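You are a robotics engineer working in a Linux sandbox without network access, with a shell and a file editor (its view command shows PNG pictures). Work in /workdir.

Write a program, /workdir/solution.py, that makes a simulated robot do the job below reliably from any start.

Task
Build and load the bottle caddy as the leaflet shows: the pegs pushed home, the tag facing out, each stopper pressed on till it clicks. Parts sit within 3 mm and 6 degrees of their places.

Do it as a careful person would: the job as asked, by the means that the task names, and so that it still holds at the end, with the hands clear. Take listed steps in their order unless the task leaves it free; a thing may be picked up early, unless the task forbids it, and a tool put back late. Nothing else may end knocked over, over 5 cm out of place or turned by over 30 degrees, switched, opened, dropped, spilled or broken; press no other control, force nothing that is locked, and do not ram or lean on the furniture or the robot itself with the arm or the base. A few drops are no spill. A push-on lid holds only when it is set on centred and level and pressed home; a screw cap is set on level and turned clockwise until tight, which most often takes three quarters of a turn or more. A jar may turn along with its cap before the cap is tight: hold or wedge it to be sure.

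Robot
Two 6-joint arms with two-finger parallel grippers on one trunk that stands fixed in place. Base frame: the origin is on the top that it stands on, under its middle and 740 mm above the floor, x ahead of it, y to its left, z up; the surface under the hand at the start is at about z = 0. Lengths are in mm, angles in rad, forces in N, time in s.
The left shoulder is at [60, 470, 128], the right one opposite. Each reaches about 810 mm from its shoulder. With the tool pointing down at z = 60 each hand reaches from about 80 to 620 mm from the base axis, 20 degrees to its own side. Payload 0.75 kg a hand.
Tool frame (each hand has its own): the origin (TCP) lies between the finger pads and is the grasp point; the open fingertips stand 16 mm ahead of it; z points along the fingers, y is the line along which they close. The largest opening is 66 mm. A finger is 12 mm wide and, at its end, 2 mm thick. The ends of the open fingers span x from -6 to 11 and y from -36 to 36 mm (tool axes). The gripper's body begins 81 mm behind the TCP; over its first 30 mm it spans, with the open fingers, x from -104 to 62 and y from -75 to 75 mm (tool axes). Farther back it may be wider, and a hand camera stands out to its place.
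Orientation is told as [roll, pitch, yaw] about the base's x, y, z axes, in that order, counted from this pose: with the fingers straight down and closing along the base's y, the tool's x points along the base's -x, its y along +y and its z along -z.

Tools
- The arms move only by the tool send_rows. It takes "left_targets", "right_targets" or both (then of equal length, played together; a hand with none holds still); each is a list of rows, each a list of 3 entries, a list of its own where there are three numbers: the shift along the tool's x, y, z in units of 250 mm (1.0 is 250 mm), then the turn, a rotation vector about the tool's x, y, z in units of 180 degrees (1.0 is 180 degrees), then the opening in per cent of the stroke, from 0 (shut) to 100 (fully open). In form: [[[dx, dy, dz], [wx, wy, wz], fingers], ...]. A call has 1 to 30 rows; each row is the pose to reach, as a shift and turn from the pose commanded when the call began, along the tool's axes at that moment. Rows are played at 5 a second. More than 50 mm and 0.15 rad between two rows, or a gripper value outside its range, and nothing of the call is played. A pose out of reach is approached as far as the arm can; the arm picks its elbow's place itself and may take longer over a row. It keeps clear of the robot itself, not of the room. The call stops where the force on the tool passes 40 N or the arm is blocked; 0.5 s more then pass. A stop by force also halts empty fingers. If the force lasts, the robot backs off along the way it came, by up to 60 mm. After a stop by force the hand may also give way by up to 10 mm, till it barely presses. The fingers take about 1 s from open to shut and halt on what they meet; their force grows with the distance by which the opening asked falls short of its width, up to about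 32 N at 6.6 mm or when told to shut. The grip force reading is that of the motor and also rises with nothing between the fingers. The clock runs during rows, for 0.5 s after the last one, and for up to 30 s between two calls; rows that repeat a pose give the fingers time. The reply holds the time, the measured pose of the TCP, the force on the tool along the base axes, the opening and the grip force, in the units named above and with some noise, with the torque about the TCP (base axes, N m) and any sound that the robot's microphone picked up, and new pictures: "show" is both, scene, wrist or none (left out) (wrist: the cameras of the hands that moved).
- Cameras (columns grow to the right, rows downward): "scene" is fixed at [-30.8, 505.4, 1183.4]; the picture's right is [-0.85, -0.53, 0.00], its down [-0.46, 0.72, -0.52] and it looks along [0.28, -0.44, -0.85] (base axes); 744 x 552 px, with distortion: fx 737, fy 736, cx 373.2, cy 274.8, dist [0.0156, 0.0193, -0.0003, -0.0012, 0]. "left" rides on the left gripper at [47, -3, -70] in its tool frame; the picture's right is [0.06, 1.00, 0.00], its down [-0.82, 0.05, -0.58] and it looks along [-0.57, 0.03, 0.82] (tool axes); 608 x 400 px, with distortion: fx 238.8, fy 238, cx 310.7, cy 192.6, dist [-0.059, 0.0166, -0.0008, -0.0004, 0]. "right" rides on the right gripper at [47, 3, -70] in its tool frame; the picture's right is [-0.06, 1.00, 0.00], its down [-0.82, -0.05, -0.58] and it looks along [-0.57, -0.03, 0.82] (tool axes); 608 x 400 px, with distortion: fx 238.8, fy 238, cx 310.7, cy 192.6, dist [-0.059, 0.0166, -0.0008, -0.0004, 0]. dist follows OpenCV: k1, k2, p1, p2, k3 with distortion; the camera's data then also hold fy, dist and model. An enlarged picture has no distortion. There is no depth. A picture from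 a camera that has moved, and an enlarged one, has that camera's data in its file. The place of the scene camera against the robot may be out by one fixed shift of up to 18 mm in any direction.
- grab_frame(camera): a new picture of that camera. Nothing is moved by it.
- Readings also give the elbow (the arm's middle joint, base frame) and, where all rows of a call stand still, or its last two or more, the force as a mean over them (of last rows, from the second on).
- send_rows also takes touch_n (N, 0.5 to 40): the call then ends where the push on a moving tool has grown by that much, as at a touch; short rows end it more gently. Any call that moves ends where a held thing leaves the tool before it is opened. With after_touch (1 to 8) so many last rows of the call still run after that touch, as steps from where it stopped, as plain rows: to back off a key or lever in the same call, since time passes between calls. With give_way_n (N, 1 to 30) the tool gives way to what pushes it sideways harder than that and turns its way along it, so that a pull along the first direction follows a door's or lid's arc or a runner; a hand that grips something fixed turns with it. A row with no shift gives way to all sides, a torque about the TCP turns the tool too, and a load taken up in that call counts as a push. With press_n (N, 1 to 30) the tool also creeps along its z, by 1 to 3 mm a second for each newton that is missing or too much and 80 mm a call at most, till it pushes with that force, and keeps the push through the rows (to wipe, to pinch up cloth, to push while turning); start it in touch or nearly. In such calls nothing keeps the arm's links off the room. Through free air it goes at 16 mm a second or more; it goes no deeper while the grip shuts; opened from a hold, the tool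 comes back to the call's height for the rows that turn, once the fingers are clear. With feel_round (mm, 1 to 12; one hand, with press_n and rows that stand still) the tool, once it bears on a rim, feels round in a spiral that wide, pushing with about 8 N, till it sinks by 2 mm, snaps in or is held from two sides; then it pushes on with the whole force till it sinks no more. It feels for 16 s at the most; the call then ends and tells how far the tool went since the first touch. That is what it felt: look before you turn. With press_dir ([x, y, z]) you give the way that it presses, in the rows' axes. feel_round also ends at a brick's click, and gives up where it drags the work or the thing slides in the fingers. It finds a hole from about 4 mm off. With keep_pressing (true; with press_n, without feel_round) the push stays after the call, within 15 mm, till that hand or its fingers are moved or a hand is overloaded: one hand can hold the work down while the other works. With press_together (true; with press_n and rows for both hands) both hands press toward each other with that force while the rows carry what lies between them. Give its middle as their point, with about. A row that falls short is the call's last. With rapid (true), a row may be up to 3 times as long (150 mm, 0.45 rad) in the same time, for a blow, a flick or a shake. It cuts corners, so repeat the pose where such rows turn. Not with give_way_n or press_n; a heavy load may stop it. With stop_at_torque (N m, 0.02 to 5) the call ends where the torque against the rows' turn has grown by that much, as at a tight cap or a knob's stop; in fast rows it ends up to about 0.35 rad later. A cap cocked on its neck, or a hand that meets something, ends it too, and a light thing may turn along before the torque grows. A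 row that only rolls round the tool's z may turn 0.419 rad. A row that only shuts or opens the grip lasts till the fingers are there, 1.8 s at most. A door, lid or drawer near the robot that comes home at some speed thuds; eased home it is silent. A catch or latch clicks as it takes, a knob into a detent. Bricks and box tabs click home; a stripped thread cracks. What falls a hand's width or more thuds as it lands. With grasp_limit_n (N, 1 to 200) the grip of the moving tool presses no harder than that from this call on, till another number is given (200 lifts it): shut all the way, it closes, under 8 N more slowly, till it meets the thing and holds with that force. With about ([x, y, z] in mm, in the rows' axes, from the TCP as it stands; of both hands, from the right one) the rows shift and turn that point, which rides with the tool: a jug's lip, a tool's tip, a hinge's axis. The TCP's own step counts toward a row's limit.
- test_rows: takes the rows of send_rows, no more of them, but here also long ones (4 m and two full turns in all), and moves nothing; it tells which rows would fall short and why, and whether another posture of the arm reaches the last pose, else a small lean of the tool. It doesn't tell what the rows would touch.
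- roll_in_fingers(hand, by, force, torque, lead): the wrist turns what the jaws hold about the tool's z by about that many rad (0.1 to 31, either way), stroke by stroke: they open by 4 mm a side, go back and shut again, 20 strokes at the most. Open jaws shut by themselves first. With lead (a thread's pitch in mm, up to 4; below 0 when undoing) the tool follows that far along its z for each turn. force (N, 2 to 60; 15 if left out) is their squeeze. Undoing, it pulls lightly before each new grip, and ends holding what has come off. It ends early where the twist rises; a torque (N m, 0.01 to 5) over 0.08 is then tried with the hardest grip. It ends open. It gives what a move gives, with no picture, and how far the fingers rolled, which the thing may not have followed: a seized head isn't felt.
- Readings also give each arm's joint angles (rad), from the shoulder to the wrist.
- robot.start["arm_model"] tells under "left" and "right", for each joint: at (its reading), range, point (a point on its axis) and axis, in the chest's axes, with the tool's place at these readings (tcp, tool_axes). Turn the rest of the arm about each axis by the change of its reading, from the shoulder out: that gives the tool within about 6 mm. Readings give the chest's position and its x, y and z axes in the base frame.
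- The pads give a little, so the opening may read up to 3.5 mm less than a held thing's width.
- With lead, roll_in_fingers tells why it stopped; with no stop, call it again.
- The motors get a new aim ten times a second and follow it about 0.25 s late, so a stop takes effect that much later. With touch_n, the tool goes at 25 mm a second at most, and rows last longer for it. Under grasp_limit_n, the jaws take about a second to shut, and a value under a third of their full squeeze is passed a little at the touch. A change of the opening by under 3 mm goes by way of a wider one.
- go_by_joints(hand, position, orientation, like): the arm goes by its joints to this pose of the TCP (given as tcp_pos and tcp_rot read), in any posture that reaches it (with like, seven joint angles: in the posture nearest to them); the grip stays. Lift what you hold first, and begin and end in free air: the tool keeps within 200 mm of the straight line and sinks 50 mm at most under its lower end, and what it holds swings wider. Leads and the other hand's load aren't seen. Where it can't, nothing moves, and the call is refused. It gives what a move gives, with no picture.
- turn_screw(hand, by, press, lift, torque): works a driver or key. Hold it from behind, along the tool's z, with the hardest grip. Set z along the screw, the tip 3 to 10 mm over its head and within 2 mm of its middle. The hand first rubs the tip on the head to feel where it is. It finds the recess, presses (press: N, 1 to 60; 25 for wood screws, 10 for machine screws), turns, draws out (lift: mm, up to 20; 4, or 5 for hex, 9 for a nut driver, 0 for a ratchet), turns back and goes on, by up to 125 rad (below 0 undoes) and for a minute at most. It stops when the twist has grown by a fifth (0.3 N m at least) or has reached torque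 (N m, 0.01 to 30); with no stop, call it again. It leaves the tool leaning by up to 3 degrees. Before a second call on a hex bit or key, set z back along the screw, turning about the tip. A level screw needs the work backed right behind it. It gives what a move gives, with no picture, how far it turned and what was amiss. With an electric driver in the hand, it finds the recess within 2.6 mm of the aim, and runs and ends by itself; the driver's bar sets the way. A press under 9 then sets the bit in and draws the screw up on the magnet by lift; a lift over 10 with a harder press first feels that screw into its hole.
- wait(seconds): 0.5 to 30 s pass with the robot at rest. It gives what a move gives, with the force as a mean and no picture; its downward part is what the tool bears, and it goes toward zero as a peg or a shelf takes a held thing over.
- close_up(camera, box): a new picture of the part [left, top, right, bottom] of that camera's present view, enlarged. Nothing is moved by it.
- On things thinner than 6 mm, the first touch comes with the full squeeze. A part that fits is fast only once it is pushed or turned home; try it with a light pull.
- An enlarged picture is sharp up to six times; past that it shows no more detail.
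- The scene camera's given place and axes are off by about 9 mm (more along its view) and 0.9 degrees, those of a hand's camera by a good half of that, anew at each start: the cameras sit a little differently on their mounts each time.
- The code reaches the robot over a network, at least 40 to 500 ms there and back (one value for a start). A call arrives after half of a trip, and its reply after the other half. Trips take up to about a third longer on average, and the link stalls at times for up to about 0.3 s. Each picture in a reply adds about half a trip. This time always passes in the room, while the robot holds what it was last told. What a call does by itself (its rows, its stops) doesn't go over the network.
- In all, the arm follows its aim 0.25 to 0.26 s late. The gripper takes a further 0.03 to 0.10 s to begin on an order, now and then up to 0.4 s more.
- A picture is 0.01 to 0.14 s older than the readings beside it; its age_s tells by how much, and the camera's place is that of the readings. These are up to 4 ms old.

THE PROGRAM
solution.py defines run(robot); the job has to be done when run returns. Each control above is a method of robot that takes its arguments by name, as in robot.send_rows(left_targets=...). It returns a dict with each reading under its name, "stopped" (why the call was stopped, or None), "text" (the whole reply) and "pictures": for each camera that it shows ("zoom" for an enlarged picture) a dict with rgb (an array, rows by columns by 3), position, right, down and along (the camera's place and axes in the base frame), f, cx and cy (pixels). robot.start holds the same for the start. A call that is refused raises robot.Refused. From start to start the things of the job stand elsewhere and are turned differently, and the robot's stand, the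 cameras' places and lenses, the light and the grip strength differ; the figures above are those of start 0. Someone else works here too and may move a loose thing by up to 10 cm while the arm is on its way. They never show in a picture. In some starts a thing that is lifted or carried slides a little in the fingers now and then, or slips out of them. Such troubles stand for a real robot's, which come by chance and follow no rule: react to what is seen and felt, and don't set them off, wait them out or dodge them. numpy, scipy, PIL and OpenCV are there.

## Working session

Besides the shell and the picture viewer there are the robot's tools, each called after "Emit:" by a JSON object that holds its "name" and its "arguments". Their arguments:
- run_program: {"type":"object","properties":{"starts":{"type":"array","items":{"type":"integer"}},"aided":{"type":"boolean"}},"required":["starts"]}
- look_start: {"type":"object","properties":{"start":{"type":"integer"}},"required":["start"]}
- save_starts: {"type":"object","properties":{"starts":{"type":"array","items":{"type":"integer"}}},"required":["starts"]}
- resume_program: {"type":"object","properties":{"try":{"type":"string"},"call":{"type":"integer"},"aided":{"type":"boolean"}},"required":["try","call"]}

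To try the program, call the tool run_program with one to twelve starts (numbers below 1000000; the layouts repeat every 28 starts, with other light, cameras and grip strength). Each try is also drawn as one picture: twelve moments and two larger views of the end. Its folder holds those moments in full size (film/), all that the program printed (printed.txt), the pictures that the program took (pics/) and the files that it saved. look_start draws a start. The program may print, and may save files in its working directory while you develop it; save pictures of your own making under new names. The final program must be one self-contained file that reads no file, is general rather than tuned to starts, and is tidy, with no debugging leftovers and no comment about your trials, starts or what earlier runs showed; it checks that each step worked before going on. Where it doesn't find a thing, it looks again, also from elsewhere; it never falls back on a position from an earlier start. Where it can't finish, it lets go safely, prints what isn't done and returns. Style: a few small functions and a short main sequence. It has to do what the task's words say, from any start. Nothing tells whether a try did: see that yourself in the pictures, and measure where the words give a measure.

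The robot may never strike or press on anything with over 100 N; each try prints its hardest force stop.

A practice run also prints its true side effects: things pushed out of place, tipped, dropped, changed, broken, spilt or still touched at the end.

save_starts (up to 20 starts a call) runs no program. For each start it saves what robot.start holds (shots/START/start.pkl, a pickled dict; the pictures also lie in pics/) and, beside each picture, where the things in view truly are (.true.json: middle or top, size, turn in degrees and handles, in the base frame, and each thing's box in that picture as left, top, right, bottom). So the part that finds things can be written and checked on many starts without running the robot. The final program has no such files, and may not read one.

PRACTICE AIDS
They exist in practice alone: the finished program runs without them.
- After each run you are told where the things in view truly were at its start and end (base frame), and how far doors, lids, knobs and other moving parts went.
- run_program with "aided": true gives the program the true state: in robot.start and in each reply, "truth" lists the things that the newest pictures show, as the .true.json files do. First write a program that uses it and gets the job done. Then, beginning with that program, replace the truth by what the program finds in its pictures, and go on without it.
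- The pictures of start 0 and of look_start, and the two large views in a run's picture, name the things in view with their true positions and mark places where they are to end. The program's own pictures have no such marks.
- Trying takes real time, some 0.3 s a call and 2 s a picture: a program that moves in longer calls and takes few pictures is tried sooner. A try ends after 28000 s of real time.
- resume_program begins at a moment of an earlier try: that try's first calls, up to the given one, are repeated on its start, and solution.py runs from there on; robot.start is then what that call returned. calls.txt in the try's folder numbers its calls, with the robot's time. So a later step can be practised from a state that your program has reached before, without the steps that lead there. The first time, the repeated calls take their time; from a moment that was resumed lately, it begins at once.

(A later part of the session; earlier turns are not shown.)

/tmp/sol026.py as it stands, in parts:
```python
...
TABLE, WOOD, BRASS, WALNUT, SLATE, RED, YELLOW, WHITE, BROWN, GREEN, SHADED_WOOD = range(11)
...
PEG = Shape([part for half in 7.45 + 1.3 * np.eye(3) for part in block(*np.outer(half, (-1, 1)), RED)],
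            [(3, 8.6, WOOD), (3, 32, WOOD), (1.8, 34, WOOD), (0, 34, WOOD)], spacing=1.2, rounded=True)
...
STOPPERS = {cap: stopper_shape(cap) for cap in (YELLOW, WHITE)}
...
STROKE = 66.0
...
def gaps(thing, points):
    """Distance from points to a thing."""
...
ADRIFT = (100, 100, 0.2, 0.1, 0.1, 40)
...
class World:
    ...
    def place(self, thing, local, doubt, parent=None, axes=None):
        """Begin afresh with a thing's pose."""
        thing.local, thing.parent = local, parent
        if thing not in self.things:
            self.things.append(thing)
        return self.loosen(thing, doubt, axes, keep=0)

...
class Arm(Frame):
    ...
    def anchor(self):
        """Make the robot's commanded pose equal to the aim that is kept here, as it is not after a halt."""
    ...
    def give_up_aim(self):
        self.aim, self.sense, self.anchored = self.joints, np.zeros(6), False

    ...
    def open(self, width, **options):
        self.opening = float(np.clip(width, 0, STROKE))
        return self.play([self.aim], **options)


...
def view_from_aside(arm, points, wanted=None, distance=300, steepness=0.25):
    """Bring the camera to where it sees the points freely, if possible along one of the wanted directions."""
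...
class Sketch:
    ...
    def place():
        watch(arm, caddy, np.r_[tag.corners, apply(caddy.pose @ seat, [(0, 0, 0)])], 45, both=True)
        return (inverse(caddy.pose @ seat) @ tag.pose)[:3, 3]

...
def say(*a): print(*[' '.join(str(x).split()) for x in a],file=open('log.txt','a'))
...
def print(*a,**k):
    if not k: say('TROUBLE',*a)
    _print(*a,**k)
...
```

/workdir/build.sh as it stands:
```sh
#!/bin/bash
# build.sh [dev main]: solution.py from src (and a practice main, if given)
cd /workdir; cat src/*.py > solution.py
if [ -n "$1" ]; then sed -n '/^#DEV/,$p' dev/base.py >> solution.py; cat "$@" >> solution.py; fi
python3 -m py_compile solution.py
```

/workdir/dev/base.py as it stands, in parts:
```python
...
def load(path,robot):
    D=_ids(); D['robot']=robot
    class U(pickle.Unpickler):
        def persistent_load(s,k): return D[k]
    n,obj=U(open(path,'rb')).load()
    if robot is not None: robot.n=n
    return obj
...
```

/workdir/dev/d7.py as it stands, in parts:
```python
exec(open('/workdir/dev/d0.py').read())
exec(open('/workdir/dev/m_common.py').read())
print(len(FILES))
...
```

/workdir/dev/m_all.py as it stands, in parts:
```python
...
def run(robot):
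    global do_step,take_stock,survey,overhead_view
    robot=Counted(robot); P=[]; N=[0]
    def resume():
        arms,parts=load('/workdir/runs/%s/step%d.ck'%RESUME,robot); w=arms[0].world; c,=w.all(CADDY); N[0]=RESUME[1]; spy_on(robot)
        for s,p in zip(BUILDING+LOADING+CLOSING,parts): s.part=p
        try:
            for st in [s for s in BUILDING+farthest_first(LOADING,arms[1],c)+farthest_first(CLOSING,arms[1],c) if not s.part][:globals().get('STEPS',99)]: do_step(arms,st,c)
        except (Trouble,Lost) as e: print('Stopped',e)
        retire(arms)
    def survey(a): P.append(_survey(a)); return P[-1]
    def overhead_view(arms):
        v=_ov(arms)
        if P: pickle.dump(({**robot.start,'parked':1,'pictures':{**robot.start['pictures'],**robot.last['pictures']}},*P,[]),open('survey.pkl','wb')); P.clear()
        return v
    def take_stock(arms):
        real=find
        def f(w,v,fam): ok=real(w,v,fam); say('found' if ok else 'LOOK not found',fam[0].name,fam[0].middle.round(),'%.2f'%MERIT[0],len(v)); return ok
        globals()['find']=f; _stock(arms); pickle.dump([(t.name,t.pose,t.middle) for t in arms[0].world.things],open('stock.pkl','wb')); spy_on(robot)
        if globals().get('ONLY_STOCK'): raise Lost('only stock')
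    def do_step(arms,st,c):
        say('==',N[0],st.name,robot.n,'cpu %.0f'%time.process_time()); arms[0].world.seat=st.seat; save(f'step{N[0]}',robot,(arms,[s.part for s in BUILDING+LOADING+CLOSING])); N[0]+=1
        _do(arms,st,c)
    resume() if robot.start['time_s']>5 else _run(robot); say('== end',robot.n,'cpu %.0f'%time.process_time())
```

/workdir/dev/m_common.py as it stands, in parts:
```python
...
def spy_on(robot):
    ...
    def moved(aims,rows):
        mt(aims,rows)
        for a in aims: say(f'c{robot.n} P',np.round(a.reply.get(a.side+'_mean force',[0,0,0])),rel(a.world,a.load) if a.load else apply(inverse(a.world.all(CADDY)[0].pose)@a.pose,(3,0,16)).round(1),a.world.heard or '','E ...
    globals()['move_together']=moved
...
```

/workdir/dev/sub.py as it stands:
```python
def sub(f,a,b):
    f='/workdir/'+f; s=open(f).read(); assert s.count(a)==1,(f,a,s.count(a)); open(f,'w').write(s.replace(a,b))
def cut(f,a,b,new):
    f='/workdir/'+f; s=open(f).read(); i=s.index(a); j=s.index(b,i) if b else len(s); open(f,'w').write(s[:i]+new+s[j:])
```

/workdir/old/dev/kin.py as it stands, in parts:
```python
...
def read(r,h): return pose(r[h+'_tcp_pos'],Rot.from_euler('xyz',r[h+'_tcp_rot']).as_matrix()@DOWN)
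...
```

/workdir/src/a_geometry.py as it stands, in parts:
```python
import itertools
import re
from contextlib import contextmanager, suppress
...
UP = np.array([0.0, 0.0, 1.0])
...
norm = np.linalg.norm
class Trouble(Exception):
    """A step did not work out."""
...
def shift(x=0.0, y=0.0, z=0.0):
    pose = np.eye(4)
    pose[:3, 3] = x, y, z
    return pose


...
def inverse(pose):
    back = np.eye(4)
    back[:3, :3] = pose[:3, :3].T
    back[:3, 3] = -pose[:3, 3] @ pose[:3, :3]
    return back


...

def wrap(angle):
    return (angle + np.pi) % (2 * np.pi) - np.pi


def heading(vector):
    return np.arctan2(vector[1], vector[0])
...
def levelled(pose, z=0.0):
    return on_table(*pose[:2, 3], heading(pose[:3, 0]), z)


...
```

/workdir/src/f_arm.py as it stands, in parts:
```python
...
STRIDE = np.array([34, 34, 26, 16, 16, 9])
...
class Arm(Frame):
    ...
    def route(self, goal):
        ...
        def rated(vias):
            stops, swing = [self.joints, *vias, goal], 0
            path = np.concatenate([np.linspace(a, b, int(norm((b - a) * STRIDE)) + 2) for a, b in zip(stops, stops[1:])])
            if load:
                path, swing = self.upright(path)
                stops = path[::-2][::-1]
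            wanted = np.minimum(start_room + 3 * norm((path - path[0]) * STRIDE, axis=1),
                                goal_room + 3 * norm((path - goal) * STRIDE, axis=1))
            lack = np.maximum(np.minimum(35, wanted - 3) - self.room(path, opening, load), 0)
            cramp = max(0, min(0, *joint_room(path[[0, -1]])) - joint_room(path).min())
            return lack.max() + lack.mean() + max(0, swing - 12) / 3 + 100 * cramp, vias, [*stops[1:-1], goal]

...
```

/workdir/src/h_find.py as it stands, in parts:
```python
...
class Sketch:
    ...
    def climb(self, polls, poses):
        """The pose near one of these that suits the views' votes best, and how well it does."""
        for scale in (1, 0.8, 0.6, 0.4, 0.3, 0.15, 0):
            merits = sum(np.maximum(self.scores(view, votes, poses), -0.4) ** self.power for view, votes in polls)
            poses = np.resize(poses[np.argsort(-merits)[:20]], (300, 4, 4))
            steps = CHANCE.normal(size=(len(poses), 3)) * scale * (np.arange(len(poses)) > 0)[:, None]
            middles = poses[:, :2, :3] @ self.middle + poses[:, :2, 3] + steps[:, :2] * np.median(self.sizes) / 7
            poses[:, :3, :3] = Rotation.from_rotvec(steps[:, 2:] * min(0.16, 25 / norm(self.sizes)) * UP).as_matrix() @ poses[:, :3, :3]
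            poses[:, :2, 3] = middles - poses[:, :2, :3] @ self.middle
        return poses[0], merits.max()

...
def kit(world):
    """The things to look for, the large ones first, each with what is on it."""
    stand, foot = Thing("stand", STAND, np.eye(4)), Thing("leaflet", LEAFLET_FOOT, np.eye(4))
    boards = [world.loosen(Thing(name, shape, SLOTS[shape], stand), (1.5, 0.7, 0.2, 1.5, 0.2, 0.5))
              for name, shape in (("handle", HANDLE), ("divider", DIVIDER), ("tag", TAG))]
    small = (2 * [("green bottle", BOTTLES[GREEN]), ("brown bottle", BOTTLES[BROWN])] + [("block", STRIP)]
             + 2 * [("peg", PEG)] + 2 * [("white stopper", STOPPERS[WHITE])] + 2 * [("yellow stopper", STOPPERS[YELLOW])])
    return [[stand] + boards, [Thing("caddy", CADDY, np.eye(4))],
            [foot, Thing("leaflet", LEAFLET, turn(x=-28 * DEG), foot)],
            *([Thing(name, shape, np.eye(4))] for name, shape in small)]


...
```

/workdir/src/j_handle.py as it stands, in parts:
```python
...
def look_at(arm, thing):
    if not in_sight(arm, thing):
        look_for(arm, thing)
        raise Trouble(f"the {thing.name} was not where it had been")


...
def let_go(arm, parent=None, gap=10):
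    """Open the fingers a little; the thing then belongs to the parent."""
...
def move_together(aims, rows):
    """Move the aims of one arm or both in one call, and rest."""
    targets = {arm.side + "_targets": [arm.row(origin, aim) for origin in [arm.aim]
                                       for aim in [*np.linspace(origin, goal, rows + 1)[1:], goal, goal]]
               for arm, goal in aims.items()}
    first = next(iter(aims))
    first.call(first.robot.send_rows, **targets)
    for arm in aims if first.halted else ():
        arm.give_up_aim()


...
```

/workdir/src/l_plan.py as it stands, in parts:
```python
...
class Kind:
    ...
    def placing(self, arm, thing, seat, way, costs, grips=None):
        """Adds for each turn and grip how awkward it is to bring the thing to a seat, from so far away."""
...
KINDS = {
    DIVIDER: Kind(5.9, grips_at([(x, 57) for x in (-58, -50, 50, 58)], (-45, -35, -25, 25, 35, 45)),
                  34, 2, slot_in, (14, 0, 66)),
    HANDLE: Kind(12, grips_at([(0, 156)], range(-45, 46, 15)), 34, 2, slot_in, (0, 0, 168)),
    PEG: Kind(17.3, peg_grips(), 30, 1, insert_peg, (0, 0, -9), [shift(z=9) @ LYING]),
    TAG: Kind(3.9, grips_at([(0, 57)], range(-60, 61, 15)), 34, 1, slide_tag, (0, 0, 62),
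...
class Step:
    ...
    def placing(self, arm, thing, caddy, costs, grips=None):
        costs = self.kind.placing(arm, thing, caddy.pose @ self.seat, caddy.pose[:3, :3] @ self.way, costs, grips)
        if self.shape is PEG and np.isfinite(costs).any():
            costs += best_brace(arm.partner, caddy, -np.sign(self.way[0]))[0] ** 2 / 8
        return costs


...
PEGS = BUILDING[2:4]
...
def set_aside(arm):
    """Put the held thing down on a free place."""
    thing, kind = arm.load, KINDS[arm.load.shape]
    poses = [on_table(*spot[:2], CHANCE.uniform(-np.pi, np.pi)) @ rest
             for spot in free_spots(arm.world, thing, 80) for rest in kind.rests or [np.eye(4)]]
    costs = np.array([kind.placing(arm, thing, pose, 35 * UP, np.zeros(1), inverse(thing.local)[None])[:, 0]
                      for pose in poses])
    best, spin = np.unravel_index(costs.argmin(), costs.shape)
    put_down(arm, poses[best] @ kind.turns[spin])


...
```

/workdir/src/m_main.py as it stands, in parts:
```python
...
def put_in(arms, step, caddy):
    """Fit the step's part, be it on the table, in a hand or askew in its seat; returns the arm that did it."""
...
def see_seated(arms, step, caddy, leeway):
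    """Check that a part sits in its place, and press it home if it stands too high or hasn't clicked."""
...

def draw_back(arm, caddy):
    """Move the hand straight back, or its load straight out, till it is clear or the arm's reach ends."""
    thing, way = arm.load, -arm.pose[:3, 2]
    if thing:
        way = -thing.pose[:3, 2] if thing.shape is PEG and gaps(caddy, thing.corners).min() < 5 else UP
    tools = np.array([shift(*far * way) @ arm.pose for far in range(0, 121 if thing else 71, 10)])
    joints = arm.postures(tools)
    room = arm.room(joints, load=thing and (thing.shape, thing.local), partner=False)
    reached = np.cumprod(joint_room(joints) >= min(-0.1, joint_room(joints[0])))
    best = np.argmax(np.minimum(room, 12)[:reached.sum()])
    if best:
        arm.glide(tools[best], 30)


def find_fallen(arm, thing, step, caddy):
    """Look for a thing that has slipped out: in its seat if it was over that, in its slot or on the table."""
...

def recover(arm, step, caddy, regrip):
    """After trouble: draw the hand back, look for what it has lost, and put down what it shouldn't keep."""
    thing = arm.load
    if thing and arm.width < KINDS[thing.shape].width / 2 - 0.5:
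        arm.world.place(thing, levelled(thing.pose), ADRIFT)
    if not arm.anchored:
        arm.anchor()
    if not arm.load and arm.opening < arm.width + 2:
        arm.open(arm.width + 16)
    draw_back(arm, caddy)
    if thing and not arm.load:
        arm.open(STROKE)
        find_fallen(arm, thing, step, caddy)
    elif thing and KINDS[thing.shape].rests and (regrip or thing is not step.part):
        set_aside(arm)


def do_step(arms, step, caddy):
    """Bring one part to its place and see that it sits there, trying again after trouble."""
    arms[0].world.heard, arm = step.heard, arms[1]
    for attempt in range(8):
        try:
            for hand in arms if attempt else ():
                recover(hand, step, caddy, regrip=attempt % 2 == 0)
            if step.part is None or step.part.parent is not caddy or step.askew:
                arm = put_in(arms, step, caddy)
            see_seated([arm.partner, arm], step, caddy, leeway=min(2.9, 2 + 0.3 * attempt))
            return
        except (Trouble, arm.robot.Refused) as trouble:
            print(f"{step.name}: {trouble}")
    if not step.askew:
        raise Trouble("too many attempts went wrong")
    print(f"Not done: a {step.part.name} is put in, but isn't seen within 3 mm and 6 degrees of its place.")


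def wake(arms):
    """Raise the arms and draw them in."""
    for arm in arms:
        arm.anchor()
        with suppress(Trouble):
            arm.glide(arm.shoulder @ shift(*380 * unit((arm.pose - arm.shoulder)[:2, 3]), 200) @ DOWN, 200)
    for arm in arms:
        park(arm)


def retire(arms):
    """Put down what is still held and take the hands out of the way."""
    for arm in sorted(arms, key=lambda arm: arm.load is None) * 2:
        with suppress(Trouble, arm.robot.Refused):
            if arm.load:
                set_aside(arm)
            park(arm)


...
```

```bash
cd /workdir && grep -l "slipped" runs/*/printed.txt | while read f; do echo "$f: $(grep slipped $f | tr '\n' ';')"; done; ls -d runs/02[0-6]* | wc -l; cat runs/02[2-6]*/printed.txt | grep -v "^$" | sed 's/[0-9]\+/N/g' | sort | uniq -c | sort -rn | head -40
```

```text
runs/025_start172/printed.txt: divider: the divider has slipped out;
runs/025_start174/printed.txt: divider: the divider has slipped out;
63
     24 peg: no hand can bring the part to its place
     11 bottle: the brown bottle doesn't sit right
      8 stopper: the yellow stopper isn't seen in its place
      8 stopper: no hand can bring the part to its place
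      8 peg: the peg doesn't sit right
      5 peg: the peg was not where it had been
      5 peg: the peg isn't seen at the caddy
      4 divider: no hand can bring the part to its place
      4 bottle: the green bottle doesn't sit right
      4 Stopped, as too many attempts went wrong. Not done: peg, tag, bottle, bottle, bottle, bottle, stopper, stopper, stopper, stopper.
      3 stopper: the white stopper was not where it had been
      3 peg: the left arm can't reach there
      3 divider: the divider was not where it had been
      2 stopper: the yellow stopper was not where it had been
      2 peg: the right arm was held up on its way: None
      2 peg: the peg doesn't find its hole
      2 divider: the divider has slipped out
      2 bottle: the brown bottle was not where it had been
      1 stopper: the white stopper isn't seen in its place
      1 peg: the left arm falls short
      1 divider: the left arm was held up on its way: stopped in row N (left hand): the held thing left the tool; the commanded pose is now the measured one
      1 bottle: the right arm was held up on its way: stopped in row N (right hand): the held thing left the tool; the commanded pose is now the measured one
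      1 Stopped, as too many attempts went wrong. Not done: stopper, stopper.
      1 Stopped, as too many attempts went wrong. Not done: stopper, stopper, stopper.
      1 Stopped, as too many attempts went wrong. Not done: divider, handle, peg, peg, tag, bottle, bottle, bottle, bottle, stopper, stopper, stopper, stopper.
      1 Stopped, as the brown bottle can't be found. Not done: peg, tag, bottle, bottle, bottle, bottle, stopper, stopper, stopper, stopper.
```

```bash
cd /workdir && grep -H "left the tool" runs/*/printed.txt runs/*/log.txt | cut -c1-170; grep -H "can't be found" runs/*/printed.txt | cut -c1-120; for f in $(grep -l "left the tool" runs/02*/log.txt); do echo "## $f"; grep -B6 -A8 "EXTRA.*left the tool" $f | cut -c1-140; done | head -120
```

```text
runs/020_start133/printed.txt:handle: the left arm was held up on its way: stopped in row 1 (left hand): the held thing left the tool; the commanded pose is now the measu
runs/024_start163/printed.txt:divider: the left arm was held up on its way: stopped in row 1 (left hand): the held thing left the tool; the commanded pose is now the meas
runs/024_start164/printed.txt:bottle: the right arm was held up on its way: stopped in row 1 (right hand): the held thing left the tool; the commanded pose is now the mea
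runs/020_start133/log.txt:KEYS {'stopped in row 1 (left hand)': 'the held thing left the tool; the commanded pose is now the measured one'}
runs/020_start133/log.txt:c71 F [ 5. -2. 4.] rel [294. 87.5 6.8 0.5 0. 60.5] EXTRA stopped in row 1 (left hand): the held thing left the tool; the commanded pose is now t
runs/020_start133/log.txt:TROUBLE handle: the left arm was held up on its way: stopped in row 1 (left hand): the held thing left the tool; the commanded pose is now the m
runs/024_start163/log.txt:KEYS {'stopped in row 1 (left hand)': 'the held thing left the tool; the commanded pose is now the measured one'}
runs/024_start163/log.txt:c36 F [ 2. -1. 2.] rel [-84.7 371.5 37.7 0.9 -0.7 -30.6] EXTRA stopped in row 1 (left hand): the held thing left the tool; the commanded pose is
runs/024_start163/log.txt:TROUBLE divider: the left arm was held up on its way: stopped in row 1 (left hand): the held thing left the tool; the commanded pose is now the 
runs/024_start164/log.txt:KEYS {'stopped in row 1 (right hand)': 'the held thing left the tool; the commanded pose is now the measured one'}
runs/024_start164/log.txt:c514 F [1. 0. 4.] rel [326.5 367.2 -5.2 0.5 -0.1 9.9] EXTRA stopped in row 1 (right hand): the held thing left the tool; the commanded pose is n
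runs/024_start164/log.txt:TROUBLE bottle: the right arm was held up on its way: stopped in row 1 (right hand): the held thing left the tool; the commanded pose is now the
runs/024_start147/printed.txt:Stopped, as the brown bottle can't be found. Not done: peg, tag, bottle, bottle, bottle, b
## runs/020_start133/log.txt
o10 c65 stand 0.82 0.82 0.83 /256 s1.1 [ 0.1 0.3 0.9 -0.2 -0.1 -0. ]  
o10 c65 handle 0.96 /96 s0.7 [ 0. 0.1 0.8 0. -0.1 -0. ]  
settle 0.9 in 0
c68 F [ 0. -1. 5.] 
o11 c70 handle 0.70 0.68 1.00 /42 s2.2 [ -0.1 -1.1 -31.8 -0.4 -0.1 -0.6]  rel [294.7 88.4 4.4 0.8 0. 60.6]
KEYS {'stopped in row 1 (left hand)': 'the held thing left the tool; the commanded pose is now the measured one'}
c71 F [ 5. -2. 4.] rel [294. 87.5 6.8 0.5 0. 60.5] EXTRA stopped in row 1 (left hand): the held thing left the tool; the commanded pose is n
TROUBLE handle: the left arm was held up on its way: stopped in row 1 (left hand): the held thing left the tool; the commanded pose is now t
LOOK_FOR handle [379. 305. 84.] c74
o12 c76 handle 0.91 /275 s6.8 [ 1.3 7.5 5.1 1.6 -0.1 0.9]  
found handle [380. 311. 84.] 1.00 2
TAKE left handle [380. 311. 84.] c78
o13 c81 handle 0.76 0.83 0.83 /96 s4.0 [ 0.2 0.2 4. 0. -0. 0.2]  
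o14 c83 handle 0.93 0.92 0.92 /96 s5.8 [ 0.2 0.4 5.9 0. -0.1 -0. ]  
settle 0.6 in 0
## runs/024_start163/log.txt
o2 c30 stand 0.99 /156 s0.7 [ 0. -0. -0.4 -0. 0. -0.1]  
o2 c30 divider 0.80 0.76 0.76 /50 s0.8 [ 0.4 0.7 -0.4 0.4 -0.1 -0. ]  
settle 0.9 in 0
c33 F [-1. 1. 4.] 
o3 c35 divider 0.54 0.46 0.57 /58 s0.8 [ -9.4 -1.7 -14.1 -1.1 5.5 -0.4] NOT SEEN rel [-86.7 373.5 34. 0.6 -0.4 -30.3]
KEYS {'stopped in row 1 (left hand)': 'the held thing left the tool; the commanded pose is now the measured one'}
c36 F [ 2. -1. 2.] rel [-84.7 371.5 37.7 0.9 -0.7 -30.6] EXTRA stopped in row 1 (left hand): the held thing left the tool; the commanded pos
TROUBLE divider: the left arm was held up on its way: stopped in row 1 (left hand): the held thing left the tool; the commanded pose is now 
LOOK_FOR divider [437. 265. 33.] c40
o4 c42 divider 0.55 /110 s1.4 [-9.8 -2.9 0.1 -0. -0. 1.3] NOT SEEN 
found divider [575. -66. 33.] 0.26 2
KEYS {"right joints allow a turn about the tool's z of": [2.967, -2.967]}
TAKE left divider [575. -66. 33.] c44
o5 c48 divider 0.31 0.31 0.34 /151 s1.0 [-9.4 6.4 0. -0. 0.3 -1.8] NOT SEEN 
LOOK_FOR divider [575. -66. 33.] c48
## runs/024_start164/log.txt
o143 c505 bottle 0.77 0.76 0.74 /198 s1.3 [-1.1 0.7 -1.2 0.2 0.2 0.1]  
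o144 c507 bottle 0.78 0.77 0.77 /201 s1.2 [ 0.3 -0.2 -0.9 0.1 0. 0.1]  
settle 0.4 in 1
c511 F [2. 1. 0.] 
o145 c513 bottle 0.39 0.38 0.77 /188 s2.0 [ -1.5 -0.1 -26.4 0.2 0.2 -0. ]  rel [326.8 364.9 -7.2 0.1 -0. 9.7]
KEYS {'stopped in row 1 (right hand)': 'the held thing left the tool; the commanded pose is now the measured one'}
c514 F [1. 0. 4.] rel [326.5 367.2 -5.2 0.5 -0.1 9.9] EXTRA stopped in row 1 (right hand): the held thing left the tool; the commanded pose 
TROUBLE bottle: the right arm was held up on its way: stopped in row 1 (right hand): the held thing left the tool; the commanded pose is now
LOOK_FOR brown bottle [ 280. -472. 89.] c519
o146 c521 bottle 0.90 /235 s0.4 [ 0.2 -1.9 -0.2 -0. 0. -0. ]  
o147 c521 bottle 0.89 /189 s0.5 [-0. 0.2 -0.4 -0.1 0. -0. ]  
found brown bottle [ 278. -471. 89.] 0.90 2
TAKE right brown bottle [ 278. -471. 89.] c522
o148 c525 bottle 0.78 0.77 0.79 /202 s0.4 [ 0.2 -0.1 -0.1 -0. -0.1 0.1]  
o149 c527 bottle 0.77 0.77 0.78 /200 s0.3 [ 0.3 0.2 0. 0.1 -0. 0. ]  
```

```bash
cd /workdir && for s in 209 216 217 222; do echo "## $s"; grep -B14 -m1 "TROUBLE peg: the peg doesn't sit" runs/026_start$s/log.txt | cut -c1-120; done; echo; grep -B22 "TRUE ng peg tilt 15" runs/026_start209/log.txt | cut -c1-120
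```

```text
## 209
c145 P [ -0. -11. 3.] [80.6 36.4 74.2]  
c146 P [-5. 18. 2.] rel [-1.2 1.6 -0.1 -0.3 0.3 0.1]  
c146 P [ 6. -10. 3.] [80.6 36.7 74.2]  
c147 P [-5. 22. 1.] rel [-1. 1.6 0.1 -0.3 0.3 0.1]  
c147 P [13. -8. 4.] [80.1 36.8 74.5]  
c148 P [ 1. 18. 5.] rel [-0.9 1.7 0.4 -0.2 0.3 0.2]  
c148 P [ -1. -19. 1.] [80.1 36.8 74.6]  
c149 P [-6. 9. -4.] rel [-1.7 3.2 -1.1 -0.5 0.5 0.4]  
c149 P [-12. -9. -0.] [80.6 39.3 75.4]  
LET_GO peg tool y in caddy [-0. 1.] [-1.7 3.2 -1.1]
c150 F [-0. 2. -1.] rel [-2.3 2.5 0.1 -0.3 0.1 0.2]
o30 c156 caddy 0.96 /284 s1.2 [-2.2 6.4 0.1 0. -0.1 0.3]  
o30 c156 peg 0.97 /94 s1.4 [-0.5 -0.3 -1. -0.5 -0.2 11.6]  
RESULT peg [ 1.2 -0.3 -0.6 -0.8 -3.5 11.6] [] TRUE ng peg tilt 13 yaw -95.0 z [55.0, 80.0]
TROUBLE peg: the peg doesn't sit right
## 216
c135 P [ -7. -14. 4.] [ 79.8 -32. 75.4]  
c136 P [11. 5. 1.] rel [ 0.3 3.8 -5.5 0.1 0.2 0.4]  
c136 P [-11. -24. 3.] [ 79.5 -32. 75.4]  
c137 P [15. 5. 3.] rel [ 0.5 4.2 -5.5 0.1 0.1 0.6]  
c137 P [-10. -20. 6.] [ 78.8 -32.3 75.3]  
c138 P [0 0 0] rel [ 0.6 4.2 -5.7 0.1 0.1 0.6]  EXTRA None
c138 P [0 0 0] [ 78.6 -32.4 75.3]  EXTRA None
c139 P [14. 9. -8.] rel [ 0. 4.5 -7.7 0.1 0.3 0.6]  
c139 P [-11. -24. -3.] [ 76.2 -33.7 76.5]  
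LET_GO peg tool y in caddy [0. 1.] [ 0. 4.5 -7.7]
c140 F [14. 10. -6.] rel [-3.2 5.7 -8.2 0.2 0.1 1. ]
o31 c148 caddy 0.19 0.78 0.78 /305 s3.3 [ 11.4 -15.2 0.4 -0. -0.2 8.5]  
o31 c148 peg 0.81 /86 s2.1 [ -0. 1. -2.3 1.3 0. -13.6]  
RESULT peg [ 1.3 0.8 -2.2 1.6 -3.5 -13.4] [] TRUE ng peg tilt 16 yaw -102.0 z [55.0, 80.0]
TROUBLE peg: the peg doesn't sit right
## 217
c157 P [13. 7. -3.] [81. 33.1 74.6]  
c158 P [-12. -14. 1.] rel [-0. 2.6 2. 0.1 0.1 0.2]  
c158 P [14. 10. -3.] [80.9 33.1 74.7]  
c159 P [-14. -8. 3.] rel [ 0.1 2.6 2.1 -0.1 0.1 0.2]  
c159 P [14. 13. -4.] [80.8 33.3 74.7]  
c160 P [-16. -9. 3.] rel [ 0.2 2.6 2.1 -0.2 0.1 0.1]  
c160 P [12. 17. -3.] [80. 34.1 75.3]  
c161 P [-1. -7. -1.] rel [ 0. 1.5 1.5 -0.2 0.2 -0.1]  
c161 P [ 7. -3. -1.] [80.4 33.9 75.1]  
LET_GO peg tool y in caddy [-0. 1.] [0. 1.5 1.5]
c162 F [-1. -8. -2.] rel [-0.3 1.8 1.7 -0.2 0.2 0.1]
o35 c168 caddy 0.98 /339 s0.6 [ 0.2 2.3 0.1 0.1 -0.1 0.5]  
o35 c168 peg 0.89 /96 s2.3 [-0.2 -0.7 -0.7 -1.6 -0.1 15.6]  
RESULT peg [ 1.2 -0.6 -0.5 -1.9 -3.5 15.3] [] TRUE ng peg tilt 15 yaw 39.0 z [55.0, 80.0]
TROUBLE peg: the peg doesn't sit right
## 222
c135 P [ -7. -11. 2.] [ 81.6 -31. 74.8]  
c136 P [-8. 15. 1.] rel [ 0.1 1.1 -0.7 -0.1 0.4 0.1]  
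c136 P [ -7. -14. 2.] [ 81.6 -30.8 74.8]  
c137 P [-7. 16. 1.] rel [ 0.1 1.3 -0.7 -0.2 0.4 0.1]  
c137 P [ -7. -17. 3.] [ 81.6 -30.7 74.8]  
c138 P [-7. 18. 1.] rel [ 0.1 2.2 -0.5 0.1 0.2 0.1]  
c138 P [ -5. -20. 2.] [ 81.7 -30.4 74.9]  
c139 P [-1. 3. -4.] rel [ 0.1 3.1 -0.8 0. 0.3 0. ]  
c139 P [-3. -4. -1.] [ 81.7 -29.8 74.9]  
LET_GO peg tool y in caddy [0. 1.] [ 0.1 3.1 -0.8]
c140 F [ 1. 2. -4.] rel [-0.4 2.5 -0.1 0.2 0.3 0. ]
o30 c146 caddy 0.97 /337 s0.9 [-1.4 1.2 0.4 0.1 -0.2 -0.3]  
o30 c146 peg 0.91 /85 s1.5 [ 0.8 -0. 0.1 0.9 -0.3 -6.8]  
RESULT peg [ 1.2 -0.3 -0.3 1.1 -3.7 -7.1] [] TRUE ng peg tilt 6 yaw -76.0 z [57.0, 79.0]
TROUBLE peg: the peg doesn't sit right

o65 c296 caddy 0.97 /105 s2.7 [ 2.8 2.4 0.2 0.1 -0.6 0.2]  
settle 1.0 in 1
c299 P [ -7. -11. -4.] rel [-0.8 -1.8 -0.7 -0.5 -0. 0. ]  
c299 P [-6. 4. 2.] [-83.7 32.2 74.9]  
c300 P [-0. -5. -0.] rel [-0.5 -2.5 0.4 -0.2 0.1 -0.3]  
c300 P [-8. 6. 3.] [-83.4 33.3 74.1]  
c301 P [ 5. -1. 0.] rel [-0.2 -2.2 0.7 0. 0.2 -0.3]  
c301 P [-7. 8. 2.] [-83.2 34. 73.9]  
c302 P [ -2. -12. -2.] rel [-0.1 -2. 0.8 0.2 0.2 -0.2]  
c302 P [-8. 10. 3.] [-83. 34.2 73.9]  
c303 P [ -2. -15. -2.] rel [ 0. -1.2 1.1 0.4 0.2 -0.1]  
c303 P [-9. 14. 2.] [-82.9 35. 74.2]  
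c304 P [ 8. -7. 2.] rel [ 0.8 -0.4 1.7 0.4 0.2 0. ]  
c304 P [-9. 16. 2.] [-82.5 35.5 74. ]  
c305 P [ -1. -19. -2.] rel [ 0.8 -0.2 1.8 0.4 0.2 0.2]  
c305 P [-8. 17. 1.] [-82.5 35.7 74. ]  
c306 P [-11. -13. -4.] rel [-0.5 -0.6 0.9 0.2 0.3 0.2]  
c306 P [-6. 3. 0.] [-82.9 37.6 74.9]  
LET_GO peg tool y in caddy [-0. -1.] [-0.5 -0.6 0.9]
c307 F [ -9. -10. -2.] rel [-1.8 -1.2 1.2 0.3 0.3 0.2]
o66 c313 caddy 0.99 /331 s1.9 [-1.6 3.7 0.2 0.1 0.4 -1.4]  
o66 c313 peg 0.88 /84 s1.8 [ 0.1 0.7 -0.4 0.4 0.1 -14.6]  
RESULT peg [ 1.2 0.6 -0.5 0.8 -3.4 -14.6] [] TRUE ng peg tilt 15 yaw 100.0 z [55.0, 80.0]
```

```bash
cd /workdir && grep -h -o "KEYS.*out of reach.*\|EXTRA.*out of reach.*" runs/*/log.txt | sed 's/[0-9]\+/N/g' | cut -c1-330 | sort | uniq -c | sort -rn | head -8; grep -B14 "c135 P" runs/026_start216/log.txt | head -20 | cut -c1-110; cat dev/fake.py | head -60
```

```text
     49 EXTRA left hand out of reach, approached as far as the arm can: row N (row N: the arm would meet the robot's body; short by N.N mm and N.N rad)
     42 EXTRA left hand out of reach, approached as far as the arm can: row N (row N: the arm would meet the other arm; short by N.N mm and N.N rad)
      7 EXTRA right hand out of reach, approached as far as the arm can: row N (row N: joint N at its end (N is at the shoulder); short by N.N mm and N.N rad)
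      2 KEYS {'right hand out of reach, approached as far as the arm can': "row N (row N: the arm can't take that pose from this posture; short by N.N mm and N.N rad)"}
      2 KEYS {'left hand out of reach, approached as far as the arm can': "row N (row N: the arm would meet the robot's body; short by N.N mm and N.N rad)"}
      1 KEYS {'left hand out of reach, approached as far as the arm can': 'row N (row N: the arm would meet the other arm; short by N.N mm and N.N rad)'}
      1 EXTRA right hand out of reach, approached as far as the arm can: row N (row N: the arm can't take that pose from this posture; short by N.N mm and N.N r
      1 EXTRA right hand out of reach, approached as far as the arm can: row N (row N: the arm can't take that pose from this posture; short by N.N mm and N.N
c124 P [-6. 6. -3.] rel [-0.3 -0.8 -3.2 0.1 0. 0.3]  
o28 c125 caddy 0.99 /74 s0.4 [ 0.3 -0.1 -0.2 -0. -0. 0.3]  
o28 c125 peg 0.00 0.00 0.00 /0 s0.0 [0. 0. 0. 0. 0. 0.] NOT SEEN rel [-0.3 -0. -3.5 0.4 0. 0.3]
o29 c126 caddy 1.00 /69 s1.5 [ 0.6 -0.2 -0.1 0. 0.1 -0.1]  
o29 c126 peg 0.82 /40 s0.5 [-0.2 0. -0.1 -0.1 0.2 -0.4]  rel [-0.5 -0. -2.8 0.3 0. -0.1]
BRACED right 1.0
o30 c128 caddy 0.92 /147 s1.5 [-0.5 -0. -0. -0.3 0.4 -0.1]  
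settle 0.7 in 2
c132 P [-6. 8. -3.] rel [-0.3 1.4 -5.1 -0. 0.1 -0.1]  
c132 P [ -5. -13. -1.] [ 82.6 -32.6 75.4]  
c133 P [ 3. 3. -1.] rel [-0.2 2.3 -5.3 -0.1 0.1 0.1]  
c133 P [ -6. -13. 2.] [ 81.3 -32.3 75.4]  
c134 P [ 4. 5. -0.] rel [-0.1 2.4 -5.3 0.1 0.1 0.1]  
c134 P [ -8. -18. 1.] [ 81. -32.3 75.4]  
c135 P [7. 6. 1.] rel [ 0.3 3.7 -5.5 0.1 0.2 0.4]  
c135 P [ -7. -14. 4.] [ 79.8 -32. 75.4]  
class Fake:
    """kinematic stand-in: perfect arms, no pictures"""
    class Refused(Exception): pass
    def __init__(s,n):
        s.start=pickle.load(open(f'/workdir/shots/{n}/start.pkl','rb')); s.start['truth']=truth(n)
        s.r=dict(s.start); s.P={h:readpose(s.r,h) for h in('left','right')}; s.calls=0; s.rows=0
    def send_rows(s,**k):
        s.calls+=1
        for h in s.P:
            rows=k.get(h+'_targets')
            if rows:
                s.rows+=len(rows); last=s.P[h]
                for r in rows:
                    T=s.P[h]@from_twist(np.r_[np.array(r[0])*250,np.array(r[1])*np.pi]); d=to_twist(inverse(last)@T); last=T
                    assert norm(d[:3])<50 and norm(d[3:])<.15,d
                s.P[h]=T; s.r=dict(s.r); s.r[h+'_tcp_pos']=T[:3,3]; s.r[h+'_tcp_rot']=Rotation.from_matrix((T@DOWN)[:3,:3]).as_euler('xyz'); s.r[h+'_gripper_width']=rows[-1][2]*.66
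        s.r['stopped']=None; s.r['text']=''; s.r['pictures']={}
        return s.r
```

```bash
cd /workdir && cat > /tmp/e.py <<'E'
exec(open('dev/sub.py').read())
sub('src/a_geometry.py','import itertools\n','''"""Builds and loads the bottle caddy: divider, handle, two pegs, tag, four bottles and four stoppers.

The parts are found by their colours and measured by fitting their shapes to the edges in the pictures. One Kalman
filter holds their poses together with the errors of the arms and cameras. For each step the hand and grip are chosen
by reach and clearance; one hand fits the part while the other watches or holds the caddy, and the part is then
measured in its seat before the next step begins. Lengths are in mm.
"""
import itertools
''')
sub('src/a_geometry.py','''def wrap(angle):
    return (angle + np.pi) % (2 * np.pi) - np.pi


''','')
sub('src/j_handle.py','''    for arm in aims if first.halted else ():
        arm.give_up_aim()
''','''    for arm in aims:
        arm.anchored &= not arm.halted
        if arm.reply["stopped"]:
            arm.give_up_aim()
''')
sub('src/m_main.py','def draw_back(arm, caddy):','def draw_back(arm):')
sub('src/m_main.py','thing.shape is PEG and gaps(caddy, thing.corners).min() < 5 else UP','thing.shape is PEG and thing.pose[2, 3] > 50 else UP')
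cut('src/m_main.py','def recover(','def wake(','''def recover(arm, step, caddy, afresh):
    """After trouble: draw the hand back, look for what it has lost, and put down what it shouldn't keep."""
    if arm.load and step in PEGS and norm((arm.load.pose - caddy.pose @ step.seat)[:3, 3]) < 12:
        let_go(arm, caddy, gap=26)
    thing = arm.load
    if thing and arm.width < KINDS[thing.shape].width / 2 - 0.5:
        arm.world.place(thing, levelled(thing.pose), ADRIFT)
    if not arm.load and arm.opening < arm.width + 2:
        arm.open(arm.width + 16)
    if not arm.anchored:
        arm.anchor()
    draw_back(arm)
    if thing and not arm.load:
        arm.open(STROKE)
        find_fallen(arm, thing, step, caddy)
    elif thing and KINDS[thing.shape].rests and (afresh or thing is not step.part):
        set_aside(arm)


def regroup(arms, step, caddy, afresh):
    """Get ready for another attempt; to begin afresh, the part is put down and the caddy looked for."""
    for arm in arms:
        recover(arm, step, caddy, afresh)
    if afresh:
        arm = min(arms, key=lambda arm: (arm.load is not None, norm(arm.shoulder[:3, 3] - caddy.middle)))
        view_from_aside(arm, caddy.corners, distance=350)
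        look_at(arm, caddy)


def do_step(arms, step, caddy):
    """Bring one part to its place and see that it sits there, trying again after trouble."""
    arms[0].world.heard, arm = step.heard, arms[1]
    for attempt in range(8):
        try:
            if attempt:
                regroup(arms, step, caddy, afresh=attempt % 2 == 0 and not step.askew)
            if step.part is None or step.part.parent is not caddy or step.askew:
                arm = put_in(arms, step, caddy)
            see_seated([arm.partner, arm], step, caddy, leeway=min(2.9, 2 + 0.3 * attempt))
            return
        except Trouble as trouble:
            print(f"{step.name}: {trouble}")
    if not step.askew:
        raise Trouble("too many attempts went wrong")
    print(f"Not done: a {step.part.name} is put in, but isn't seen within 3 mm and 6 degrees of its place.")


''')
sub('src/m_main.py','''        with suppress(Trouble, arm.robot.Refused):
            if arm.load:
                set_aside(arm)
''','''        with suppress(Trouble, arm.robot.Refused):
            draw_back(arm)
            if arm.load:
                set_aside(arm)
''')
sub('src/l_plan.py','''    costs = np.array([kind.placing(arm, thing, pose, 35 * UP, np.zeros(1), inverse(thing.local)[None])[:, 0]
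                      for pose in poses])
''','''    grips = inverse(thing.local)[None]
    costs = np.array([kind.placing(arm, thing, shift(z=8) @ pose, 27 * UP, np.zeros(1), grips)[:, 0] for pose in poses])
''')
sub('src/h_find.py','''            poses[:, :3, :3] = Rotation.from_rotvec(steps[:, 2:] * min(0.16, 25 / norm(self.sizes)) * UP).as_matrix() @ poses[:, :3, :3]
''','''            spins = Rotation.from_rotvec(steps[:, 2:] * min(0.16, 25 / norm(self.sizes)) * UP)
            poses[:, :3, :3] = spins.as_matrix() @ poses[:, :3, :3]
''')
sub('src/h_find.py','''             + 2 * [("peg", PEG)] + 2 * [("white stopper", STOPPERS[WHITE])] + 2 * [("yellow stopper", STOPPERS[YELLOW])])
''','''             + 2 * [("peg", PEG)] + 2 * [("white stopper", STOPPERS[WHITE])]
             + 2 * [("yellow stopper", STOPPERS[YELLOW])])
''')
E
python3 /tmp/e.py; awk 'length>120{print FILENAME": "FNR": "length}' src/*.py; cat dev/sub.py; python3 -m pyflakes --version 2>&1 | head -1; sed -n '/^#DEV/,$p' dev/base.py | head -70
```

```text
src/f_arm.py: 189: 121
def sub(f,a,b):
    f='/workdir/'+f; s=open(f).read(); assert s.count(a)==1,(f,a,s.count(a)); open(f,'w').write(s.replace(a,b))
def cut(f,a,b,new):
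    f='/workdir/'+f; s=open(f).read(); i=s.index(a); j=s.index(b,i) if b else len(s); open(f,'w').write(s[:i]+new+s[j:])
python3.13: No module named pyflakes
#DEV
import os,pickle,json,sys,time
np.set_printoptions(precision=2,suppress=True,linewidth=200)
sys.path.insert(0,'/workdir')
from mont import mont
def loadpic(f):
    p=json.load(open(f[:-4]+'.json')); p={k:(np.array(v) if isinstance(v,list) else v) for k,v in p.items()}
    p['rgb']=cv2.imread(f)[:,:,::-1].copy(); return p
def truth(s):
    T={}
    for c in ['scene','left','right']:
        for t in json.load(open(f'/workdir/shots/{s}/pics/000_{c}.true.json'))['things']:
            T[(t['name'],tuple(t['centre']))]=t
    return list(T.values())
def tw(T):
    t=to_twist(T); t[3:]/=DEG; return t
def overlay(view,things,others=None,k=1,txt=''):
    im=cv2.resize(view.rgb[:,:,::-1],None,fx=k,fy=k,interpolation=cv2.INTER_CUBIC)
    for t in things:
        P,u,n,ch=visible_edges(view,t,things if others is None else others)
        for p,c in zip(u,ch.any(1)):
            x,y=np.round((p+.5)*k-.5).astype(int); im[y:y+1+(k>1.5),x:x+1+(k>1.5)]=(0,255,0) if c else (255,0,255)
    cv2.putText(im,txt,(3,14),0,0.5,(0,255,255),1)
    return im
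def darkmask(v):
    g=cv2.GaussianBlur(v.rgb.astype(np.float32),(0,0),1.5)
    m=((g.max(2)<75)&(g[...,0]<g[...,2]+6)).astype(np.uint8)
    m=cv2.morphologyEx(m,cv2.MORPH_OPEN,np.ones((5,5)))
    v.free[cv2.dilate(m,np.ones((11,11)))>0]=0
def thing_of(t):
    n=t['name']; x,y,z=t['centre']; P=on_table(x,y,t['yaw']*DEG,t['foot_top_z'][0])
    if n=='bottle caddy': return Thing(n,CADDY,P@shift(y=3.8))
    if n=='cross divider': return Thing(n,DIVIDER,P@turn(z=-np.pi/2))
    if n=='locking peg': return Thing(n,PEG,P@shift(-12.5,0,9)@turn(y=np.pi/2))
    if 'small' in n: return Thing(n,BOTTLES[BROWN if 'brown' in n else GREEN],P)
    if n.endswith('stopper'): return Thing(n,STOPPERS[YELLOW if 'yel' in n else WHITE],P@shift(z=28)@turn(x=np.pi) if t['tilt']>150 else P)
    S={'handle board':HANDLE,'chalk tag':TAG,'slotted board stand':STAND,'stopper block':STRIP}.get(n)
    return S and Thing(n,S,P)
def rectify(v,F,x0,x1,y0,y1,k):
    X,Y=np.meshgrid(np.arange(x0,x1,1/k),np.arange(y1,y0,-1/k))
    im=v.sample(v.project(apply(F,np.dstack([X,Y,0*X])))).clip(0,255)[:,:,::-1]
    im=(255*(im/255)**0.7).astype(np.uint8).copy()
    st=10 if k<8 else 2
    for x in range(x0-x0%st,x1,st):
        for y in range(y0-y0%st,y1+1,st): cv2.circle(im,(round((x-x0)*k),round((y1-y)*k)),1 if x%(5*st)==0 or y%(5*st)==0 else 0,(0,255,255) if x*y else (0,0,255),-1)
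    return im
def readpose(r,h):
    M=shift(*r[h+'_tcp_pos']); M[:3,:3]=Rotation.from_euler('xyz',r[h+'_tcp_rot']).as_matrix(); return M@DOWN
def true_things(T):
    out=[x for x in map(thing_of,T) if x]
    for t in T:
        if t['name']=='leaflet': out.append(Thing('leaflet',LEAFLET,on_table(*t['centre'][:2],t['yaw']*DEG)@shift(y=-95)@turn(x=-28*DEG)))
    return out
class Counted:
    def __init__(s,r,n=0): s.r=r; s.n=n; s.start=r.start; s.Refused=r.Refused; s.last=r.start
    def __getattr__(s,k):
        f=getattr(s.r,k)
        def g(**a):
            s.n+=1; s.last=f(**a); return s.last
        return g
def _ids():
    G=globals(); D={k:v for k,v in G.items() if isinstance(v,(Shape,Thing)) and k.isupper() or isinstance(v,type) and v.__module__==Shape.__module__ or type(v)==type(_ids) and v.__module__==Shape.__module__}
    D.update({f'B{k}':v for k,v in BOTTLES.items()}); D.update({f'S{k}':v for k,v in STOPPERS.items()}); return D
def save(name,robot,obj):
    D={id(v):k for k,v in _ids().items()}; D[id(robot)]='robot'
    class P(pickle.Pickler):
        def persistent_id(s,o): return D.get(id(o))
    with open(f'{name}.ck','wb') as f: P(f).dump((robot.n,obj))
    open('ck.txt','a').write(f'{name} {robot.n}\n')
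def load(path,robot):
```

```bash
cd /workdir && cat > /tmp/e.py <<'E'
exec(open('dev/sub.py').read())
sub('src/m_main.py','        except Trouble as trouble:','        except (Trouble, arm.robot.Refused) as trouble:')
sub('src/f_arm.py','''            path = np.concatenate([np.linspace(a, b, int(norm((b - a) * STRIDE)) + 2) for a, b in zip(stops, stops[1:])])
''','''            path = np.concatenate([np.linspace(a, b, int(norm((b - a) * STRIDE)) + 2)
                                   for a, b in zip(stops, stops[1:])])
''')
sub('dev/m_all.py',"say('== end',robot.n,'cpu %.0f'%time.process_time())","""say('== end',robot.n,'cpu %.0f'%time.process_time())
    if 'truth' in robot.start:
        T={}
        for c in ('scene','left','right'): T.update({(t['name'],*t['centre']):t for t in robot.grab_frame(camera=c).get('truth',[])})
        say('FINAL',*['%s:%s'%(t['name'].split()[-1][:3],t['tilt']) for t in T.values()])""")
sub('dev/m_common.py',"'EXTRA '+str(a.reply['stopped']) if a.halted else ''","'EXTRA '+str(a.reply['stopped'] or re.findall('.*out of reach.*',a.reply['text'])) if a.halted else ''")
E
python3 /tmp/e.py; cat > dev/unused.py <<'E'
import ast,re,glob,collections
s=''.join(open(f).read() for f in sorted(glob.glob('/workdir/src/*.py'))); t=ast.parse(s)
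loads=collections.Counter(); stores=set()
for n in ast.walk(t):
    if isinstance(n,ast.Name): (loads.update([n.id]) if isinstance(n.ctx,ast.Load) else stores.add(n.id))
    if isinstance(n,ast.Attribute): (loads.update([n.attr]) if isinstance(n.ctx,ast.Load) else stores.add(n.attr))
    if isinstance(n,(ast.FunctionDef,ast.ClassDef)): stores.add(n.name)
    if isinstance(n,ast.alias): stores.add(n.asname or n.name)
print('unused',[x for x in stores if not loads[x]])
import builtins
args={a.arg for n in ast.walk(t) if isinstance(n,ast.arguments) for a in n.args+n.kwonlyargs+[x for x in(n.vararg,n.kwarg) if x]}
print('undefined',{n.id for n in ast.walk(t) if isinstance(n,ast.Name) and n.id not in stores|args and not hasattr(builtins,n.id)})
for f in ast.walk(t):
    if isinstance(f,ast.FunctionDef):
        L={n.id for n in ast.walk(f) if isinstance(n,ast.Name) and isinstance(n.ctx,ast.Load)}
        u=[a.arg for a in f.args.args if a.arg not in L and a.arg!='self']+[n.id for n in ast.walk(f) if isinstance(n,ast.Name) and n.id not in L and n.id!='_']
        if u: print(f.name,u)
        if f.end_lineno-f.lineno>28: print('long',f.name,f.end_lineno-f.lineno)
E
python3 dev/unused.py; timeout 550 python3 dev/t1.py "(2,13,14,19,20,10)" 2>&1 | tail -12 | cut -c1-200
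```

```text
unused ['run', '_']
undefined {'refusal', 'trouble', 'reason'}
long slot_in 53
long insert_peg 45
spread ['axes']
finger_edges ['others']
long route 32
2 B1.4/31(l lean30 room4.4) f0 l>ing B1.3/32(r lean15 room2.8) 33s
13 B4.6/31(l lean15 room2.8) l[-17 45 -32] l>ing B1.0/-31(r lean15 room2.8) r>sto 30s
14 r[-20 0 21] r[-22 -5 -18] l>ing B1.0/31(r lean15 room2.8) B2.1/31(l lean29 room4.4) 27s
19 B3.2/-32(l lean14 room2.8) r[6 7 15] B1.8/31(l lean15 room2.8) 17s
20 B4.8/-31(l lean14 room2.8) l[33 -11 39] l>ing B1.2/31(r lean14 room2.8) 17s
10 l[1 -25 3] B1.8/32(l lean14 room0.4) l>ing B1.3/-31(r lean15 room2.8) 23s
```

```bash
cd /workdir && ./build.sh dev/m_common.py dev/m_all.py && cp solution.py /tmp/sol027.py
```

```text
(no output)
```

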